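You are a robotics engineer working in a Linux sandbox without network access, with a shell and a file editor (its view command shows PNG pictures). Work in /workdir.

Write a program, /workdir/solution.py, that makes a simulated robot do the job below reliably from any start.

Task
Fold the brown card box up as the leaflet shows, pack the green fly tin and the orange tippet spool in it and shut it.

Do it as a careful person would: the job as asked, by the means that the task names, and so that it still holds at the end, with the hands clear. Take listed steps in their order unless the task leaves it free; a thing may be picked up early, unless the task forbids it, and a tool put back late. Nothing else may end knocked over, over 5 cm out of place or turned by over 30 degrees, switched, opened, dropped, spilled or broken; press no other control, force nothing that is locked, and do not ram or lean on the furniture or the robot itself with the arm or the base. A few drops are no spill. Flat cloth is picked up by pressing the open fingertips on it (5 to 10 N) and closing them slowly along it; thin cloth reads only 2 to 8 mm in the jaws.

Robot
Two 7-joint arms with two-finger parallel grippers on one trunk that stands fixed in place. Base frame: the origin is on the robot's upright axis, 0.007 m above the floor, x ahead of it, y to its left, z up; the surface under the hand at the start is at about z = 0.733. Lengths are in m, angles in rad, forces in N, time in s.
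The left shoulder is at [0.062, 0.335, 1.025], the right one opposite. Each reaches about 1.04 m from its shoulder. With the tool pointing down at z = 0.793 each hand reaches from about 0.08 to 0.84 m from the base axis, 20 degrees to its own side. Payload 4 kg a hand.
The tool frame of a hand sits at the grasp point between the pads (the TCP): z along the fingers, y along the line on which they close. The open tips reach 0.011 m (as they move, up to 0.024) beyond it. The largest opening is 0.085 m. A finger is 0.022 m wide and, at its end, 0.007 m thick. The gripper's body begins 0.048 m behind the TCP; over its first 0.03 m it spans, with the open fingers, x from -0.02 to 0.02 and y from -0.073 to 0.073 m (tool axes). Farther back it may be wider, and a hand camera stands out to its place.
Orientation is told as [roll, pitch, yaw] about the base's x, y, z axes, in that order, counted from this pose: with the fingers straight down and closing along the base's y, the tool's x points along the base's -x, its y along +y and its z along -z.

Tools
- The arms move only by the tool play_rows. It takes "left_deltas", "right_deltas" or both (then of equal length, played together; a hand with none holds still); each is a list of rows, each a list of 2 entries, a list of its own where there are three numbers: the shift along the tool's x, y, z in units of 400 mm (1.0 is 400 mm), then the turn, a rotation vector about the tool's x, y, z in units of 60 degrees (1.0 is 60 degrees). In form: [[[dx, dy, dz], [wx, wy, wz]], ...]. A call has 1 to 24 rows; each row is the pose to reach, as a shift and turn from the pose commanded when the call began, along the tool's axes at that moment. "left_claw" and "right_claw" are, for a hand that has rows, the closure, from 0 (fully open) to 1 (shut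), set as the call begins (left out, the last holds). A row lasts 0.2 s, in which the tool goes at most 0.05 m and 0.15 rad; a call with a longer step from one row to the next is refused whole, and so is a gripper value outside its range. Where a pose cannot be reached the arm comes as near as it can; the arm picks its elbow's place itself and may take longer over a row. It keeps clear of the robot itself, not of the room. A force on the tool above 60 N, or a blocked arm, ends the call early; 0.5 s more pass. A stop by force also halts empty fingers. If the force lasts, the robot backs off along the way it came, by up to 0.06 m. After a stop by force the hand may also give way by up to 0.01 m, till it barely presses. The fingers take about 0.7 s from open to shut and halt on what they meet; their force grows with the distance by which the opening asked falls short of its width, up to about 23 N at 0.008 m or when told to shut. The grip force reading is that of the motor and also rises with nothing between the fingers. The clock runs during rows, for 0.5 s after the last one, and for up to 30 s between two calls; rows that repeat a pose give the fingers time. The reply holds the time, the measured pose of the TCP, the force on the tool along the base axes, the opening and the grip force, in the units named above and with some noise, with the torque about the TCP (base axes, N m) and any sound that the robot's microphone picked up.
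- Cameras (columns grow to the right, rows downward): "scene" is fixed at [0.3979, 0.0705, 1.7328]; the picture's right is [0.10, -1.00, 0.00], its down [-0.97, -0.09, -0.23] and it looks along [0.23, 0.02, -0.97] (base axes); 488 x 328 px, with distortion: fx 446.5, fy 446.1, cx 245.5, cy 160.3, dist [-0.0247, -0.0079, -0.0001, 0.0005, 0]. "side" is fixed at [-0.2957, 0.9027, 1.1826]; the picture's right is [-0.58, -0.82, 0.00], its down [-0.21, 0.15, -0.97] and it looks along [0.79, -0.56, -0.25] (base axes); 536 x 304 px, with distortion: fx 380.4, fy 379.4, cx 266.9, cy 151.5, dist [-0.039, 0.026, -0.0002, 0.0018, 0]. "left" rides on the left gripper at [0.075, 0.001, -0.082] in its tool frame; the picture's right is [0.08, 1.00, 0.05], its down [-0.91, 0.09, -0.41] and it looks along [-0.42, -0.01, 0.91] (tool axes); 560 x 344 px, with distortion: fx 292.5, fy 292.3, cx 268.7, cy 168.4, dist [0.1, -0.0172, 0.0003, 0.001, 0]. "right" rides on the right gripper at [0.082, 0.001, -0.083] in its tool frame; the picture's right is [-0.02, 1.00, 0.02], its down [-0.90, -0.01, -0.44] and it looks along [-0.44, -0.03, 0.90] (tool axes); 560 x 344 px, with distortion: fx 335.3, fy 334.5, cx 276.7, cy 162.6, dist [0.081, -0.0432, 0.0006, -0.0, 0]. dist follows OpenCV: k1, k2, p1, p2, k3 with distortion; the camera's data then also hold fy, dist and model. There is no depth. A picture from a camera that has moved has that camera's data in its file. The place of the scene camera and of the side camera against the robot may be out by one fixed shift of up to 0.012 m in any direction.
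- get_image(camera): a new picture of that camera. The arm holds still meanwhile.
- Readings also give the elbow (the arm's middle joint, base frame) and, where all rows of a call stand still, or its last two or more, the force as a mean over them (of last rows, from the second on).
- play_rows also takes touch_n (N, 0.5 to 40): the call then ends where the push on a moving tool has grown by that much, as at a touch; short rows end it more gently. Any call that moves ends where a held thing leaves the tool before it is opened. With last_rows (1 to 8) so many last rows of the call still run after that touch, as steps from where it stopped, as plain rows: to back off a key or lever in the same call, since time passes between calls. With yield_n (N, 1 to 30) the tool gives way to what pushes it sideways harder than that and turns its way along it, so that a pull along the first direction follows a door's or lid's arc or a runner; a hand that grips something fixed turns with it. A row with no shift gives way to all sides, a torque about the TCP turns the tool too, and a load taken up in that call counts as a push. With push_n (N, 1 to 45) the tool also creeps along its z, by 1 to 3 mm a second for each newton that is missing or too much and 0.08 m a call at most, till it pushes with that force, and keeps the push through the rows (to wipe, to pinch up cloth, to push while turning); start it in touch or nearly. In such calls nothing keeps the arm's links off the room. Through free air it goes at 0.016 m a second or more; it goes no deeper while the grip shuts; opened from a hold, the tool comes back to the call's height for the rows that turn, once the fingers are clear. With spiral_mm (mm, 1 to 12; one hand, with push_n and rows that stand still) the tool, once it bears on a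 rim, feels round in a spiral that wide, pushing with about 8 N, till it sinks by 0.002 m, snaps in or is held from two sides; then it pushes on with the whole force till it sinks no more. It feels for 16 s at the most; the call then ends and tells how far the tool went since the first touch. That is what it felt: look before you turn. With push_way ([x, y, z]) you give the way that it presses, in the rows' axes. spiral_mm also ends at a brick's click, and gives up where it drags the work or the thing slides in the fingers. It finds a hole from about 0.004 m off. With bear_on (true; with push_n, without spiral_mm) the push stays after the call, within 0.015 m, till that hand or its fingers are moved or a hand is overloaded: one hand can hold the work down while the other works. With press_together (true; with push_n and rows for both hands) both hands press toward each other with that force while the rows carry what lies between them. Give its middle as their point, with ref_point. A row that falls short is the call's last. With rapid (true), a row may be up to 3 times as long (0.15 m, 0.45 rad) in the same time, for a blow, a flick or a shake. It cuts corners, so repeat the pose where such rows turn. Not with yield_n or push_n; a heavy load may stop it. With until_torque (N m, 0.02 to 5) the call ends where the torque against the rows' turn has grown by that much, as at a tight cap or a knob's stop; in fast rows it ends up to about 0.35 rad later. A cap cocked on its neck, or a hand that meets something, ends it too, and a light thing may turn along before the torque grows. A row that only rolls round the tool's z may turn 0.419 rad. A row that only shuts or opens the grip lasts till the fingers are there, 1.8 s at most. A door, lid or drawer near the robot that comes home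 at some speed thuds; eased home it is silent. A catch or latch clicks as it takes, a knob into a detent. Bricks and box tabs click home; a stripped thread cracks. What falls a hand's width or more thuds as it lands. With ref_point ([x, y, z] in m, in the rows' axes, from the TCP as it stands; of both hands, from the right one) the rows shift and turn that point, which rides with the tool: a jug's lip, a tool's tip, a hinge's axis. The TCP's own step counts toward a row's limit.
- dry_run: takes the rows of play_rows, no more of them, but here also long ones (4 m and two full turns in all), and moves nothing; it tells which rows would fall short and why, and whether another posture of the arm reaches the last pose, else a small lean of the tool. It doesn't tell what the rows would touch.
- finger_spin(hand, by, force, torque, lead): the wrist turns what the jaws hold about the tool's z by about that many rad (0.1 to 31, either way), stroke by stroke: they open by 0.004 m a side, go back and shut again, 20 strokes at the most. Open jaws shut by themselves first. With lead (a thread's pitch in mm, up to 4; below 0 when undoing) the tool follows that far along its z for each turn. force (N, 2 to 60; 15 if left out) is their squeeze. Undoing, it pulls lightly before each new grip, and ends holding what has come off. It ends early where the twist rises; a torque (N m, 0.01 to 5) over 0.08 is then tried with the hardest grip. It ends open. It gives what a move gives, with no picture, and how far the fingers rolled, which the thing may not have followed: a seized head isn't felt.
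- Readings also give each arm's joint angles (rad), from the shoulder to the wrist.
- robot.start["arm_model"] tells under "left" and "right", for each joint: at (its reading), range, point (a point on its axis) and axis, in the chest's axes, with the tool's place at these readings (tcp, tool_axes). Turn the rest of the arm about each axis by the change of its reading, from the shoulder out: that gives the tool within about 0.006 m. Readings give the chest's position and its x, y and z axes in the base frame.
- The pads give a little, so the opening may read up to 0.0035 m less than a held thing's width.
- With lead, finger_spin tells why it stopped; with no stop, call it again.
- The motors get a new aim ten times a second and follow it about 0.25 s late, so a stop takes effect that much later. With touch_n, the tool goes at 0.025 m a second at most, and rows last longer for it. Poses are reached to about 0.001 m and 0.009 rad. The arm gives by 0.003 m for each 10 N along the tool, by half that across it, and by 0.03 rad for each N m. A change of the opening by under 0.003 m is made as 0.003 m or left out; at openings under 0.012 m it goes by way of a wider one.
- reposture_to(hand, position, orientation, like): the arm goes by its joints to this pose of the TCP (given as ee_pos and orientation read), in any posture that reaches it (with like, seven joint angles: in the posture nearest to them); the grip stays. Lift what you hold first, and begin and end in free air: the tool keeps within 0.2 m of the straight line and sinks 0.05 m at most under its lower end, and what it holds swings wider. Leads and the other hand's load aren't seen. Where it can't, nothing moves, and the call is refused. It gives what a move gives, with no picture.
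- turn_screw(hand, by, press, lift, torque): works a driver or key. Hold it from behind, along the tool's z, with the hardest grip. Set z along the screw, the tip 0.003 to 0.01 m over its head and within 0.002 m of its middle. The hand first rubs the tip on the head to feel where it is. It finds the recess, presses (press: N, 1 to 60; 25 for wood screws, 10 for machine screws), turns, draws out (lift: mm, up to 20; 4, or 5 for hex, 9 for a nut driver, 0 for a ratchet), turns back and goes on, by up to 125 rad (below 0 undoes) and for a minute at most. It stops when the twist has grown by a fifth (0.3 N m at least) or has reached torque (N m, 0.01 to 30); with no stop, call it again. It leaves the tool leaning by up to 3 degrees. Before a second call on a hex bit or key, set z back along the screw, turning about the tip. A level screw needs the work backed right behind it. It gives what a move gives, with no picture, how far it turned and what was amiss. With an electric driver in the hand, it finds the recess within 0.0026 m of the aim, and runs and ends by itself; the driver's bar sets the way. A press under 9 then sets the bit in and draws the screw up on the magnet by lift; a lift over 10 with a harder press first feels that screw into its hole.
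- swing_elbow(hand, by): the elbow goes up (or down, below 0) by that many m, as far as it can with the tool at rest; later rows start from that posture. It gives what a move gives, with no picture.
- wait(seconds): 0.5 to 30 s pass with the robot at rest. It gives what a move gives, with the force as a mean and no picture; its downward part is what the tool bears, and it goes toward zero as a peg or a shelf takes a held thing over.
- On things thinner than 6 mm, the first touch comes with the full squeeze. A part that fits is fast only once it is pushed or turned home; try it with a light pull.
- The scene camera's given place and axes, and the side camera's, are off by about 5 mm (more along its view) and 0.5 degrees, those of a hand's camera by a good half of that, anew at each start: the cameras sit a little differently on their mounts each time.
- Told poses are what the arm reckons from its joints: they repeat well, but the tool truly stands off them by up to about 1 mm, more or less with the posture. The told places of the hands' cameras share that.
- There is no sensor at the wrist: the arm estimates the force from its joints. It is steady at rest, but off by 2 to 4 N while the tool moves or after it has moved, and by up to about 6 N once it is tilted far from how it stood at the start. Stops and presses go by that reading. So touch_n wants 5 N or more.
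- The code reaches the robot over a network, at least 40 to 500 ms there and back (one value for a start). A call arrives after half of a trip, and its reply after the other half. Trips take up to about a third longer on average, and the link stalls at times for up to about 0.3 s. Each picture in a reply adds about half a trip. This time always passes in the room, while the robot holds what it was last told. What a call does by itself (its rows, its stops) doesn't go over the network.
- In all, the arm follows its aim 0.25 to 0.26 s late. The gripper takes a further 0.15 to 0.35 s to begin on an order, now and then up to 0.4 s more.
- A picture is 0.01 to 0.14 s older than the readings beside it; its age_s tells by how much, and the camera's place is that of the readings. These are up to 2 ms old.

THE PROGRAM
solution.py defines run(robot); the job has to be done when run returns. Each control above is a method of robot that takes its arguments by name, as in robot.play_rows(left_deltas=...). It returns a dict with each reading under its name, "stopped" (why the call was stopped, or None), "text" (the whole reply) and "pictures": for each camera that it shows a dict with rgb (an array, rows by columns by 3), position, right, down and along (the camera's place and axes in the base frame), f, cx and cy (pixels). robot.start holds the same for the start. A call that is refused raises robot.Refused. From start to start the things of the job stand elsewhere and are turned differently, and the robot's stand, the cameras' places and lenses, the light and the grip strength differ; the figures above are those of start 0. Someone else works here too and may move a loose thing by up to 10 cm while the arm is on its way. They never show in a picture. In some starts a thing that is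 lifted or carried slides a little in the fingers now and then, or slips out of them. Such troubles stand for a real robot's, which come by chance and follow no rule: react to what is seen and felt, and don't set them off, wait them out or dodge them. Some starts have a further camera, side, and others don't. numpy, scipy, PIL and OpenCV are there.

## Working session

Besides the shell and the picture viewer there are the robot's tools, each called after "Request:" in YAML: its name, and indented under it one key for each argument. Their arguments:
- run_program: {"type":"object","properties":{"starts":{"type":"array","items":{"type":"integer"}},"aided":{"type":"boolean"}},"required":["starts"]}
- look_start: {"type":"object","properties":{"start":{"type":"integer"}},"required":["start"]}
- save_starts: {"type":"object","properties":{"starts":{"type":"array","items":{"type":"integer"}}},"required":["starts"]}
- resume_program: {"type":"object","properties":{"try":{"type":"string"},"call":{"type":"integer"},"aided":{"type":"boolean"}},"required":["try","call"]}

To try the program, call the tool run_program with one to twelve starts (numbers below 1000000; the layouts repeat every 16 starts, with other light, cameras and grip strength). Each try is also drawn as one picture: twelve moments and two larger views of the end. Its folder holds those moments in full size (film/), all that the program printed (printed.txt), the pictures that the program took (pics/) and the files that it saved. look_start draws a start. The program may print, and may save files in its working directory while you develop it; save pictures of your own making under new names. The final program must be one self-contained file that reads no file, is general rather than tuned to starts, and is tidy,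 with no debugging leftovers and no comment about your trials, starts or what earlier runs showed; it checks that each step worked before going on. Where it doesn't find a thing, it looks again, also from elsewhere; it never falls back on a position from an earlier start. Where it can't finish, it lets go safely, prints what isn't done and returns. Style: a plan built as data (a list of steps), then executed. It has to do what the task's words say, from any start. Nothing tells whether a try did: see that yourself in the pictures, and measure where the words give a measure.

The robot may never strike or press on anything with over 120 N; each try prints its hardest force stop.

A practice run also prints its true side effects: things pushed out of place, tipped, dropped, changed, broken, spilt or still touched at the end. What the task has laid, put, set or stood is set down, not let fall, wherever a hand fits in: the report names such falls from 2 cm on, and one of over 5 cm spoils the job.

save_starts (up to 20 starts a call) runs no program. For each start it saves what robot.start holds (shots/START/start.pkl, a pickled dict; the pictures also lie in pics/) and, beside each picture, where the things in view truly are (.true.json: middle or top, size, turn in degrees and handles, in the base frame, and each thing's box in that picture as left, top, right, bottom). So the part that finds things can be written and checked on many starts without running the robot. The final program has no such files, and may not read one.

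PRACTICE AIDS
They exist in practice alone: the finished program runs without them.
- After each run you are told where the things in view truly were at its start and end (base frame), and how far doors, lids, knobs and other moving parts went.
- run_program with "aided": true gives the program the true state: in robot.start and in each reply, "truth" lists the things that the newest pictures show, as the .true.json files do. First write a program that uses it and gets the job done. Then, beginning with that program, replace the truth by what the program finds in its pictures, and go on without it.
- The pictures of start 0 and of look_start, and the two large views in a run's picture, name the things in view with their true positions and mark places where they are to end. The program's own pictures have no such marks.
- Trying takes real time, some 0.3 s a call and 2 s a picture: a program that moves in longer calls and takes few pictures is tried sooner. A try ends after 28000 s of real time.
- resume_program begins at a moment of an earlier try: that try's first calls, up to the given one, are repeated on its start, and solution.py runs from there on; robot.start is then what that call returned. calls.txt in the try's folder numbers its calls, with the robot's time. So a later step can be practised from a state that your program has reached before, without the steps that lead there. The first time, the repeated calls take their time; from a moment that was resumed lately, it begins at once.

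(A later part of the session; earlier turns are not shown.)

Request:
run_program:
  starts: [0,1,5,9,12,15]
  aided: true

```text
start 0: the program ran to its end; ended at 26 s after 14 calls; force stops 0; side effects: none; picture: runs/039_start0/film.png
truly, at the start (base frame, m): brown card box middle [0.609, 0.14, 0.734], turned -155.0 degrees; green fly tin middle [0.649, 0.463, 0.741], turned 33.0 degrees; brown card box inside top [0.61, 0.138, 0.736], turned -155.0 degrees; orange tippet spool middle [0.712, -0.156, 0.741], turned -63.0 degrees; brown card box right lid wing middle [0.59, -0.07, 0.734], turned to 0.0 degrees (shut 90.0, open 0.0); brown card box right back ear middle [0.54, 0.007, 0.734], turned to 0.0 degrees (shut 90.0, open 0.0); brown card box inner wall middle [0.543, 0.278, 0.734], turned to -0.0 degrees (shut 90.0, open 0.0); brown card box wall top middle [0.556, 0.251, 0.734], turned to -0.0 degrees (shut 90.0, open 0.0); brown card box lid middle [0.685, -0.021, 0.734], turned to -0.0 degrees (shut 90.0, open 0.0); brown card box lid flap middle [0.721, -0.095, 0.734], turned to -0.0 degrees (shut 90.0, open 0.0); brown card box left front ear middle [0.678, 0.272, 0.734], turned to -0.0 degrees (shut 90.0, open 0.0); brown card box front wall middle [0.569, 0.223, 0.734], turned to -0.0 degrees (shut 90.0, open 0.0); brown card box right side middle [0.501, 0.089, 0.734], turned to -0.0 degrees (shut 90.0, open 0.0); brown card box back wall middle [0.648, 0.057, 0.734], turned to -0.0 degrees (shut 90.0, open 0.0); brown card box left side middle [0.716, 0.191, 0.734], turned to -0.0 degrees (shut 90.0, open 0.0); brown card box right front ear middle [0.463, 0.17, 0.734], turned to -0.0 degrees (shut 90.0, open 0.0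)
truly, at the end (base frame, m): brown card box middle [0.609, 0.14, 0.734], turned -155.0 degrees; green fly tin middle [0.649, 0.463, 0.741], turned 33.0 degrees; brown card box inside top [0.61, 0.138, 0.736], turned -155.0 degrees; orange tippet spool middle [0.712, -0.156, 0.741], turned -63.0 degrees; brown card box inner wall middle [0.543, 0.278, 0.734], turned to -0.0 degrees (shut 90.0, open 0.0); brown card box wall top middle [0.556, 0.251, 0.734], turned to -0.0 degrees (shut 90.0, open 0.0); brown card box right lid wing middle [0.59, -0.07, 0.734], turned to 0.0 degrees (shut 90.0, open 0.0); brown card box front wall middle [0.569, 0.223, 0.734], turned to -0.0 degrees (shut 90.0, open 0.0); brown card box right back ear middle [0.54, 0.007, 0.734], turned to 0.0 degrees (shut 90.0, open 0.0); brown card box left front ear middle [0.678, 0.272, 0.734], turned to -0.0 degrees (shut 90.0, open 0.0); brown card box lid middle [0.685, -0.021, 0.734], turned to -0.0 degrees (shut 90.0, open 0.0); brown card box right front ear middle [0.463, 0.17, 0.734], turned to -0.0 degrees (shut 90.0, open 0.0); brown card box lid flap middle [0.721, -0.095, 0.734], turned to -0.0 degrees (shut 90.0, open 0.0); brown card box back wall middle [0.648, 0.057, 0.734], turned to -0.0 degrees (shut 90.0, open 0.0); brown card box left side middle [0.716, 0.191, 0.734], turned to -0.0 degrees (shut 90.0, open 0.0); brown card box right side middle [0.501, 0.089, 0.734], turned to -0.0 degrees (shut 90.0, open 0.0)
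truly, parts that move: brown card box right lid wing turns from 90 (shut) to 0 (open) degrees: 0 at the start, 0 to 0 on the way, 0 at the end; brown card box right back ear turns from 90 (shut) to 0 (open) degrees: 0 at the start, 0 to 0 on the way, 0 at the end; brown card box inner wall turns from 90 (shut) to 0 (open) degrees: -0 at the start, -0 to -0 on the way, -0 at the end; brown card box wall top turns from 90 (shut) to 0 (open) degrees: -0 at the start, -0 to -0 on the way, -0 at the end; brown card box lid turns from 90 (shut) to 0 (open) degrees: -0 at the start, -0 to -0 on the way, -0 at the end; brown card box lid flap turns from 90 (shut) to 0 (open) degrees: -0 at the start, -0 to -0 on the way, -0 at the end; brown card box left front ear turns from 90 (shut) to 0 (open) degrees: -0 at the start, -0 to -0 on the way, -0 at the end; brown card box front wall turns from 90 (shut) to 0 (open) degrees: -0 at the start, -0 to -0 on the way, -0 at the end

start 1: the program ran to its end; ended at 32 s after 14 calls; force stops 0; side effects: none; picture: runs/039_start1/film.png
truly, at the start (base frame, m): brown card box middle [0.538, 0.149, 0.746], turned 5.0 degrees; green fly tin middle [0.669, 0.453, 0.753], turned -81.0 degrees; brown card box inside top [0.538, 0.15, 0.747], turned 5.0 degrees; orange tippet spool middle [0.671, -0.252, 0.752], turned -86.0 degrees; brown card box lid middle [0.524, 0.326, 0.746], turned to -0.0 degrees (shut 90.0, open 0.0); brown card box lid flap middle [0.517, 0.408, 0.746], turned to -0.0 degrees (shut 90.0, open 0.0); brown card box right lid wing middle [0.63, 0.338, 0.746], turned to 0.0 degrees (shut 90.0, open 0.0); brown card box back wall middle [0.53, 0.24, 0.746], turned to -0.0 degrees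 (shut 90.0, open 0.0); brown card box left lid wing middle [0.417, 0.321, 0.746], turned to 0.0 degrees (shut 90.0, open 0.0); brown card box right back ear middle [0.649, 0.248, 0.746], turned to 0.0 degrees (shut 90.0, open 0.0); brown card box left back ear middle [0.412, 0.229, 0.746], turned to 0.0 degrees (shut 90.0, open 0.0); brown card box left front ear middle [0.426, 0.049, 0.746], turned to -0.0 degrees (shut 90.0, open 0.0); brown card box right side middle [0.657, 0.158, 0.746], turned to -0.0 degrees (shut 90.0, open 0.0); brown card box left side middle [0.419, 0.139, 0.746], turned to -0.0 degrees (shut 90.0, open 0.0); brown card box inner wall middle [0.55, -0.004, 0.746], turned to 0.0 degrees (shut 90.0, open 0.0); brown card box wall top middle [0.548, 0.026, 0.746], turned to -0.0 degrees (shut 90.0, open 0.0)
truly, at the end (base frame, m): brown card box middle [0.538, 0.149, 0.746], turned 5.0 degrees; green fly tin middle [0.669, 0.453, 0.753], turned -81.0 degrees; brown card box inside top [0.538, 0.15, 0.747], turned 5.0 degrees; orange tippet spool middle [0.671, -0.252, 0.752], turned -86.0 degrees; brown card box wall top middle [0.548, 0.026, 0.746], turned to -0.0 degrees (shut 90.0, open 0.0); brown card box inner wall middle [0.55, -0.004, 0.746], turned to 0.0 degrees (shut 90.0, open 0.0); brown card box lid flap middle [0.517, 0.408, 0.746], turned to -0.0 degrees (shut 90.0, open 0.0); brown card box front wall middle [0.545, 0.057, 0.746], turned to -0.0 degrees (shut 90.0, open 0.0); brown card box lid middle [0.524, 0.326, 0.746], turned to -0.0 degrees (shut 90.0, open 0.0); brown card box right lid wing middle [0.63, 0.338, 0.746], turned to 0.0 degrees (shut 90.0, open 0.0); brown card box left front ear middle [0.426, 0.049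, 0.746], turned to -0.0 degrees (shut 90.0, open 0.0); brown card box left lid wing middle [0.417, 0.321, 0.746], turned to 0.0 degrees (shut 90.0, open 0.0); brown card box right front ear middle [0.664, 0.068, 0.746], turned to -0.0 degrees (shut 90.0, open 0.0); brown card box back wall middle [0.53, 0.24, 0.746], turned to -0.0 degrees (shut 90.0, open 0.0); brown card box left side middle [0.419, 0.139, 0.746], turned to -0.0 degrees (shut 90.0, open 0.0); brown card box right back ear middle [0.649, 0.248, 0.746], turned to 0.0 degrees (shut 90.0, open 0.0)
truly, parts that move: brown card box lid turns from 90 (shut) to 0 (open) degrees: -0 at the start, -0 to -0 on the way, -0 at the end; brown card box lid flap turns from 90 (shut) to 0 (open) degrees: -0 at the start, -0 to -0 on the way, -0 at the end; brown card box right lid wing turns from 90 (shut) to 0 (open) degrees: 0 at the start, 0 to 0 on the way, 0 at the end; brown card box back wall turns from 90 (shut) to 0 (open) degrees: -0 at the start, -0 to -0 on the way, -0 at the end; brown card box left lid wing turns from 90 (shut) to 0 (open) degrees: 0 at the start, 0 to 0 on the way, 0 at the end; brown card box right back ear turns from 90 (shut) to 0 (open) degrees: 0 at the start, 0 to 0 on the way, 0 at the end; brown card box left back ear turns from 90 (shut) to 0 (open) degrees: 0 at the start, 0 to 0 on the way, 0 at the end; brown card box left front ear turns from 90 (shut) to 0 (open) degrees: -0 at the start, -0 to -0 on the way, -0 at the end

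start 5: the program ran to its end; ended at 33 s after 14 calls; force stops 0; side effects: none; picture: runs/039_start5/film.png
truly, at the start (base frame, m): brown card box middle [0.547, -0.087, 0.748], turned 157.0 degrees; green fly tin middle [0.64, 0.277, 0.754], turned 83.0 degrees; brown card box inside top [0.547, -0.089, 0.749], turned 157.0 degrees; orange tippet spool middle [0.57, -0.399, 0.754], turned -111.0 degrees; brown card box lid middle [0.479, -0.252, 0.748], turned to -0.0 degrees (shut 90.0, open 0.0); brown card box right front ear middle [0.472, 0.042, 0.748], turned to -0.0 degrees (shut 90.0, open 0.0); brown card box back wall middle [0.512, -0.172, 0.748], turned to -0.0 degrees (shut 90.0, open 0.0); brown card box inner wall middle [0.607, 0.054, 0.748], turned to -0.0 degrees (shut 90.0, open 0.0); brown card box left lid wing middle [0.576, -0.296, 0.748], turned to 0.0 degrees (shut 90.0, open 0.0); brown card box lid flap middle [0.447, -0.327, 0.748], turned to -0.0 degrees (shut 90.0, open 0.0); brown card box wall top middle [0.595, 0.026, 0.748], turned to -0.0 degrees (shut 90.0, open 0.0); brown card box right lid wing middle [0.379, -0.213, 0.748], turned to 0.0 degrees (shut 90.0, open 0.0); brown card box left back ear middle [0.622, -0.216, 0.748], turned to 0.0 degrees (shut 90.0, open 0.0); brown card box front wall middle [0.583, -0.002, 0.748], turned to -0.0 degrees (shut 90.0, open 0.0); brown card box right back ear middle [0.403, -0.124, 0.748], turned to 0.0 degrees (shut 90.0, open 0.0); brown card box right side middle [0.437, -0.041, 0.748], turned to -0.0 degrees (shut 90.0, open 0.0)
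truly, at the end (base frame, m): brown card box middle [0.547, -0.087, 0.748], turned 157.0 degrees; green fly tin middle [0.64, 0.277, 0.754], turned 83.0 degrees; brown card box inside top [0.547, -0.089, 0.749], turned 157.0 degrees; orange tippet spool middle [0.57, -0.399, 0.754], turned -111.0 degrees; brown card box left lid wing middle [0.576, -0.296, 0.748], turned to 0.0 degrees (shut 90.0, open 0.0); brown card box right front ear middle [0.472, 0.042, 0.748], turned to -0.0 degrees (shut 90.0, open 0.0); brown card box wall top middle [0.595, 0.026, 0.748], turned to -0.0 degrees (shut 90.0, open 0.0); brown card box front wall middle [0.583, -0.002, 0.748], turned to -0.0 degrees (shut 90.0, open 0.0); brown card box lid middle [0.479, -0.252, 0.748], turned to -0.0 degrees (shut 90.0, open 0.0); brown card box inner wall middle [0.607, 0.054, 0.748], turned to -0.0 degrees (shut 90.0, open 0.0); brown card box lid flap middle [0.447, -0.327, 0.748], turned to -0.0 degrees (shut 90.0, open 0.0); brown card box right side middle [0.437, -0.041, 0.748], turned to -0.0 degrees (shut 90.0, open 0.0); brown card box left back ear middle [0.622, -0.216, 0.748], turned to 0.0 degrees (shut 90.0, open 0.0); brown card box back wall middle [0.512, -0.172, 0.748], turned to -0.0 degrees (shut 90.0, open 0.0); brown card box right lid wing middle [0.379, -0.213, 0.748], turned to 0.0 degrees (shut 90.0, open 0.0); brown card box left front ear middle [0.692, -0.05, 0.748], turned to -0.0 degrees (shut 90.0, open 0.0)
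truly, parts that move: brown card box lid turns from 90 (shut) to 0 (open) degrees: -0 at the start, -0 to -0 on the way, -0 at the end; brown card box right front ear turns from 90 (shut) to 0 (open) degrees: -0 at the start, -0 to -0 on the way, -0 at the end; brown card box back wall turns from 90 (shut) to 0 (open) degrees: -0 at the start, -0 to -0 on the way, -0 at the end; brown card box inner wall turns from 90 (shut) to 0 (open) degrees: -0 at the start, -0 to -0 on the way, -0 at the end; brown card box left lid wing turns from 90 (shut) to 0 (open) degrees: 0 at the start, 0 to 0 on the way, 0 at the end; brown card box lid flap turns from 90 (shut) to 0 (open) degrees: -0 at the start, -0 to -0 on the way, -0 at the end; brown card box wall top turns from 90 (shut) to 0 (open) degrees: -0 at the start, -0 to -0 on the way, -0 at the end; brown card box right lid wing turns from 90 (shut) to 0 (open) degrees: 0 at the start, 0 to 0 on the way, 0 at the end

start 9: the program ran to its end; ended at 34 s after 14 calls; force stops 0; side effects: none; picture: runs/039_start9/film.png
truly, at the start (base frame, m): brown card box middle [0.493, -0.05, 0.745], turned -166.0 degrees; green fly tin middle [0.67, 0.271, 0.751], turned 158.0 degrees; brown card box inside top [0.493, -0.052, 0.747], turned -166.0 degrees; orange tippet spool middle [0.591, -0.373, 0.752], turned -91.0 degrees; brown card box lid middle [0.535, -0.224, 0.745], turned to -0.0 degrees (shut 90.0, open 0.0); brown card box right lid wing middle [0.432, -0.252, 0.745], turned to 0.0 degrees (shut 90.0, open 0.0); brown card box lid flap middle [0.555, -0.303, 0.745], turned to -0.0 degrees (shut 90.0, open 0.0); brown card box back wall middle [0.515, -0.14, 0.745], turned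 to -0.0 degrees (shut 90.0, open 0.0); brown card box right back ear middle [0.399, -0.166, 0.745], turned to 0.0 degrees (shut 90.0, open 0.0); brown card box inner wall middle [0.457, 0.098, 0.745], turned to 0.0 degrees (shut 90.0, open 0.0); brown card box wall top middle [0.464, 0.069, 0.745], turned to -0.0 degrees (shut 90.0, open 0.0); brown card box left lid wing middle [0.64, -0.201, 0.745], turned to 0.0 degrees (shut 90.0, open 0.0); brown card box front wall middle [0.471, 0.039, 0.745], turned to -0.0 degrees (shut 90.0, open 0.0); brown card box left back ear middle [0.63, -0.11, 0.745], turned to 0.0 degrees (shut 90.0, open 0.0); brown card box right side middle [0.377, -0.079, 0.745], turned to -0.0 degrees (shut 90.0, open 0.0); brown card box right front ear middle [0.356, 0.009, 0.745], turned to -0.0 degrees (shut 90.0, open 0.0)
truly, at the end (base frame, m): brown card box middle [0.493, -0.05, 0.745], turned -166.0 degrees; green fly tin middle [0.67, 0.271, 0.751], turned 158.0 degrees; brown card box inside top [0.493, -0.052, 0.747], turned -166.0 degrees; orange tippet spool middle [0.591, -0.373, 0.752], turned -91.0 degrees; brown card box wall top middle [0.464, 0.069, 0.745], turned to -0.0 degrees (shut 90.0, open 0.0); brown card box inner wall middle [0.457, 0.098, 0.745], turned to 0.0 degrees (shut 90.0, open 0.0); brown card box front wall middle [0.471, 0.039, 0.745], turned to -0.0 degrees (shut 90.0, open 0.0); brown card box lid flap middle [0.555, -0.303, 0.745], turned to -0.0 degrees (shut 90.0, open 0.0); brown card box lid middle [0.535, -0.224, 0.745], turned to -0.0 degrees (shut 90.0, open 0.0); brown card box right lid wing middle [0.432, -0.252, 0.745], turned to 0.0 degrees (shut 90.0, open 0.0); brown card box left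 front ear middle [0.587, 0.065, 0.745], turned to -0.0 degrees (shut 90.0, open 0.0); brown card box back wall middle [0.515, -0.14, 0.745], turned to -0.0 degrees (shut 90.0, open 0.0); brown card box left side middle [0.609, -0.022, 0.745], turned to -0.0 degrees (shut 90.0, open 0.0); brown card box right back ear middle [0.399, -0.166, 0.745], turned to 0.0 degrees (shut 90.0, open 0.0); brown card box left lid wing middle [0.64, -0.201, 0.745], turned to 0.0 degrees (shut 90.0, open 0.0); brown card box right front ear middle [0.356, 0.009, 0.745], turned to -0.0 degrees (shut 90.0, open 0.0)
truly, parts that move: brown card box lid turns from 90 (shut) to 0 (open) degrees: -0 at the start, -0 to -0 on the way, -0 at the end; brown card box right lid wing turns from 90 (shut) to 0 (open) degrees: 0 at the start, 0 to 0 on the way, 0 at the end; brown card box lid flap turns from 90 (shut) to 0 (open) degrees: -0 at the start, -0 to -0 on the way, -0 at the end; brown card box back wall turns from 90 (shut) to 0 (open) degrees: -0 at the start, -0 to -0 on the way, -0 at the end; brown card box right back ear turns from 90 (shut) to 0 (open) degrees: 0 at the start, 0 to 0 on the way, 0 at the end; brown card box inner wall turns from 90 (shut) to 0 (open) degrees: 0 at the start, 0 to 0 on the way, 0 at the end; brown card box wall top turns from 90 (shut) to 0 (open) degrees: -0 at the start, -0 to -0 on the way, -0 at the end; brown card box left lid wing turns from 90 (shut) to 0 (open) degrees: 0 at the start, 0 to 0 on the way, 0 at the end

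start 12: the program ran to its end; ended at 27 s after 14 calls; force stops 0; side effects: none; picture: runs/039_start12/film.png
truly, at the start (base frame, m): brown card box middle [0.487, 0.263, 0.744], turned 163.0 degrees; green fly tin middle [0.521, 0.589, 0.751], turned 91.0 degrees; brown card box inside top [0.487, 0.262, 0.745], turned 163.0 degrees; orange tippet spool middle [0.611, -0.15, 0.751], turned -93.0 degrees; brown card box lid flap middle [0.412, 0.014, 0.744], turned to -0.0 degrees (shut 90.0, open 0.0); brown card box lid middle [0.436, 0.093, 0.744], turned to -0.0 degrees (shut 90.0, open 0.0); brown card box right front ear middle [0.399, 0.384, 0.744], turned to -0.0 degrees (shut 90.0, open 0.0); brown card box inner wall middle [0.531, 0.41, 0.744], turned to 0.0 degrees (shut 90.0, open 0.0); brown card box right lid wing middle [0.332, 0.12, 0.744], turned to 0.0 degrees (shut 90.0, open 0.0); brown card box wall top middle [0.522, 0.381, 0.744], turned to -0.0 degrees (shut 90.0, open 0.0); brown card box front wall middle [0.513, 0.351, 0.744], turned to -0.0 degrees (shut 90.0, open 0.0); brown card box left lid wing middle [0.538, 0.059, 0.744], turned to 0.0 degrees (shut 90.0, open 0.0); brown card box right side middle [0.373, 0.297, 0.744], turned to -0.0 degrees (shut 90.0, open 0.0); brown card box back wall middle [0.461, 0.175, 0.744], turned to -0.0 degrees (shut 90.0, open 0.0); brown card box right back ear middle [0.347, 0.211, 0.744], turned to 0.0 degrees (shut 90.0, open 0.0); brown card box left front ear middle [0.627, 0.316, 0.744], turned to -0.0 degrees (shut 90.0, open 0.0)
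truly, at the end (base frame, m): brown card box middle [0.487, 0.263, 0.744], turned 163.0 degrees; green fly tin middle [0.521, 0.589, 0.751], turned 91.0 degrees; brown card box inside top [0.487, 0.262, 0.745], turned 163.0 degrees; orange tippet spool middle [0.611, -0.15, 0.751], turned -93.0 degrees; brown card box wall top middle [0.522, 0.381, 0.744], turned to -0.0 degrees (shut 90.0, open 0.0); brown card box front wall middle [0.513, 0.351, 0.744], turned to -0.0 degrees (shut 90.0, open 0.0); brown card box inner wall middle [0.531, 0.41, 0.744], turned to 0.0 degrees (shut 90.0, open 0.0); brown card box lid flap middle [0.412, 0.014, 0.744], turned to -0.0 degrees (shut 90.0, open 0.0); brown card box lid middle [0.436, 0.093, 0.744], turned to -0.0 degrees (shut 90.0, open 0.0); brown card box left lid wing middle [0.538, 0.059, 0.744], turned to 0.0 degrees (shut 90.0, open 0.0); brown card box right front ear middle [0.399, 0.384, 0.744], turned to -0.0 degrees (shut 90.0, open 0.0); brown card box right side middle [0.373, 0.297, 0.744], turned to -0.0 degrees (shut 90.0, open 0.0); brown card box back wall middle [0.461, 0.175, 0.744], turned to -0.0 degrees (shut 90.0, open 0.0); brown card box left back ear middle [0.575, 0.143, 0.744], turned to 0.0 degrees (shut 90.0, open 0.0); brown card box right lid wing middle [0.332, 0.12, 0.744], turned to 0.0 degrees (shut 90.0, open 0.0); brown card box left front ear middle [0.627, 0.316, 0.744], turned to -0.0 degrees (shut 90.0, open 0.0)
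truly, parts that move: brown card box lid flap turns from 90 (shut) to 0 (open) degrees: -0 at the start, -0 to -0 on the way, -0 at the end; brown card box lid turns from 90 (shut) to 0 (open) degrees: -0 at the start, -0 to -0 on the way, -0 at the end; brown card box right front ear turns from 90 (shut) to 0 (open) degrees: -0 at the start, -0 to -0 on the way, -0 at the end; brown card box inner wall turns from 90 (shut) to 0 (open) degrees: 0 at the start, 0 to 0 on the way, 0 at the end; brown card box right lid wing turns from 90 (shut) to 0 (open) degrees: 0 at the start, 0 to 0 on the way, 0 at the end; brown card box wall top turns from 90 (shut) to 0 (open) degrees: -0 at the start, -0 to -0 on the way, -0 at the end; brown card box front wall turns from 90 (shut) to 0 (open) degrees: -0 at the start, -0 to -0 on the way, -0 at the end; brown card box left lid wing turns from 90 (shut) to 0 (open) degrees: 0 at the start, 0 to 0 on the way, 0 at the end

start 15: the program ran to its end; ended at 21 s after 14 calls; force stops 0; side effects: none; picture: runs/039_start15/film.png
truly, at the start (base frame, m): brown card box middle [0.599, -0.155, 0.746], turned 128.0 degrees; green fly tin middle [0.783, 0.121, 0.752], turned -67.0 degrees; brown card box inside top [0.598, -0.156, 0.747], turned 128.0 degrees; orange tippet spool middle [0.7, -0.493, 0.753], turned -88.0 degrees; brown card box left lid wing middle [0.524, -0.352, 0.746], turned to 0.0 degrees (shut 90.0, open 0.0); brown card box left back ear middle [0.603, -0.305, 0.746], turned to 0.0 degrees (shut 90.0, open 0.0); brown card box lid middle [0.46, -0.266, 0.746], turned to -0.0 degrees (shut 90.0, open 0.0); brown card box lid flap middle [0.396, -0.317, 0.746], turned to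 0.0 degrees (shut 90.0, open 0.0); brown card box back wall middle [0.528, -0.212, 0.746], turned to -0.0 degrees (shut 90.0, open 0.0); brown card box left side middle [0.674, -0.249, 0.746], turned to -0.0 degrees (shut 90.0, open 0.0); brown card box right lid wing middle [0.391, -0.184, 0.746], turned to 0.0 degrees (shut 90.0, open 0.0); brown card box right back ear middle [0.455, -0.118, 0.746], turned to 0.0 degrees (shut 90.0, open 0.0); brown card box left front ear middle [0.744, -0.193, 0.746], turned to -0.0 degrees (shut 90.0, open 0.0); brown card box front wall middle [0.671, -0.098, 0.746], turned to -0.0 degrees (shut 90.0, open 0.0); brown card box right side middle [0.525, -0.062, 0.746], turned to 0.0 degrees (shut 90.0, open 0.0); box leaflet middle [0.897, -0.233, 0.877], turned -97.0 degrees
truly, at the end (base frame, m): brown card box middle [0.599, -0.155, 0.746], turned 128.0 degrees; green fly tin middle [0.783, 0.121, 0.752], turned -67.0 degrees; brown card box inside top [0.598, -0.156, 0.747], turned 128.0 degrees; orange tippet spool middle [0.7, -0.493, 0.753], turned -88.0 degrees; brown card box left lid wing middle [0.524, -0.352, 0.746], turned to 0.0 degrees (shut 90.0, open 0.0); brown card box right front ear middle [0.596, -0.006, 0.746], turned to -0.0 degrees (shut 90.0, open 0.0); brown card box right side middle [0.525, -0.062, 0.746], turned to 0.0 degrees (shut 90.0, open 0.0); brown card box left back ear middle [0.603, -0.305, 0.746], turned to 0.0 degrees (shut 90.0, open 0.0); brown card box lid middle [0.46, -0.266, 0.746], turned to -0.0 degrees (shut 90.0, open 0.0); brown card box front wall middle [0.671, -0.098, 0.746], turned to -0.0 degrees (shut 90.0, open 0.0); brown card box right back ear middle [0.455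, -0.118, 0.746], turned to 0.0 degrees (shut 90.0, open 0.0); brown card box wall top middle [0.696, -0.079, 0.746], turned to -0.0 degrees (shut 90.0, open 0.0); brown card box back wall middle [0.528, -0.212, 0.746], turned to -0.0 degrees (shut 90.0, open 0.0); brown card box left side middle [0.674, -0.249, 0.746], turned to -0.0 degrees (shut 90.0, open 0.0); brown card box inner wall middle [0.719, -0.06, 0.746], turned to -0.0 degrees (shut 90.0, open 0.0); brown card box lid flap middle [0.396, -0.317, 0.746], turned to 0.0 degrees (shut 90.0, open 0.0)
truly, parts that move: brown card box left lid wing turns from 90 (shut) to 0 (open) degrees: 0 at the start, 0 to 0 on the way, 0 at the end; brown card box left back ear turns from 90 (shut) to 0 (open) degrees: 0 at the start, 0 to 0 on the way, 0 at the end; brown card box lid turns from 90 (shut) to 0 (open) degrees: -0 at the start, -0 to -0 on the way, -0 at the end; brown card box lid flap turns from 90 (shut) to 0 (open) degrees: 0 at the start, 0 to 0 on the way, 0 at the end; brown card box back wall turns from 90 (shut) to 0 (open) degrees: -0 at the start, -0 to -0 on the way, -0 at the end; brown card box left side turns from 90 (shut) to 0 (open) degrees: -0 at the start, -0 to -0 on the way, -0 at the end; brown card box right lid wing turns from 90 (shut) to 0 (open) degrees: 0 at the start, 0 to 0 on the way, 0 at the end; brown card box right back ear turns from 90 (shut) to 0 (open) degrees: 0 at the start, 0 to 0 on the way, 0 at the end
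```

```bash
cd /workdir; for d in runs/039*; do echo $d $(stat -c %y $d/P.pkl | cut -c12-19) $(tail -1 $d/log.txt); grep -h -i "reach\|stop\|!!" $d/log.txt | cut -c1-200; done; python3 - <<'E'
import pickle,glob,cv2,numpy as np
ims=[]
for d in sorted(glob.glob('runs/039*')):
    P=pickle.load(open(d+'/P.pkl','rb'))
    ims.append(np.hstack([cv2.resize(s['pic']['rgb'][...,::-1].copy(),(392,240),interpolation=cv2.INTER_AREA) for s in P['S'][:4]]))
print(P['S'][0]['keys'],P['S'][0]['pic'].keys())
cv2.imwrite('/tmp/m.png',np.vstack(ims))
E
```

```text
runs/039_start0 19:49:03 real 19.824500560760498
runs/039_start1 19:48:41 real 21.44698977470398
runs/039_start12 19:48:39 real 18.872774124145508
runs/039_start15 19:49:00 real 17.080436944961548
runs/039_start5 19:48:41 real 21.84507441520691
runs/039_start9 19:48:42 real 22.08398175239563
['stopped', 'text', 'taken', 'truth', 'pictures'] dict_keys(['position', 'right', 'down', 'along', 'f', 'cx', 'cy', 'fy', 'dist', 'model', 'age_s', 'rgb'])
```

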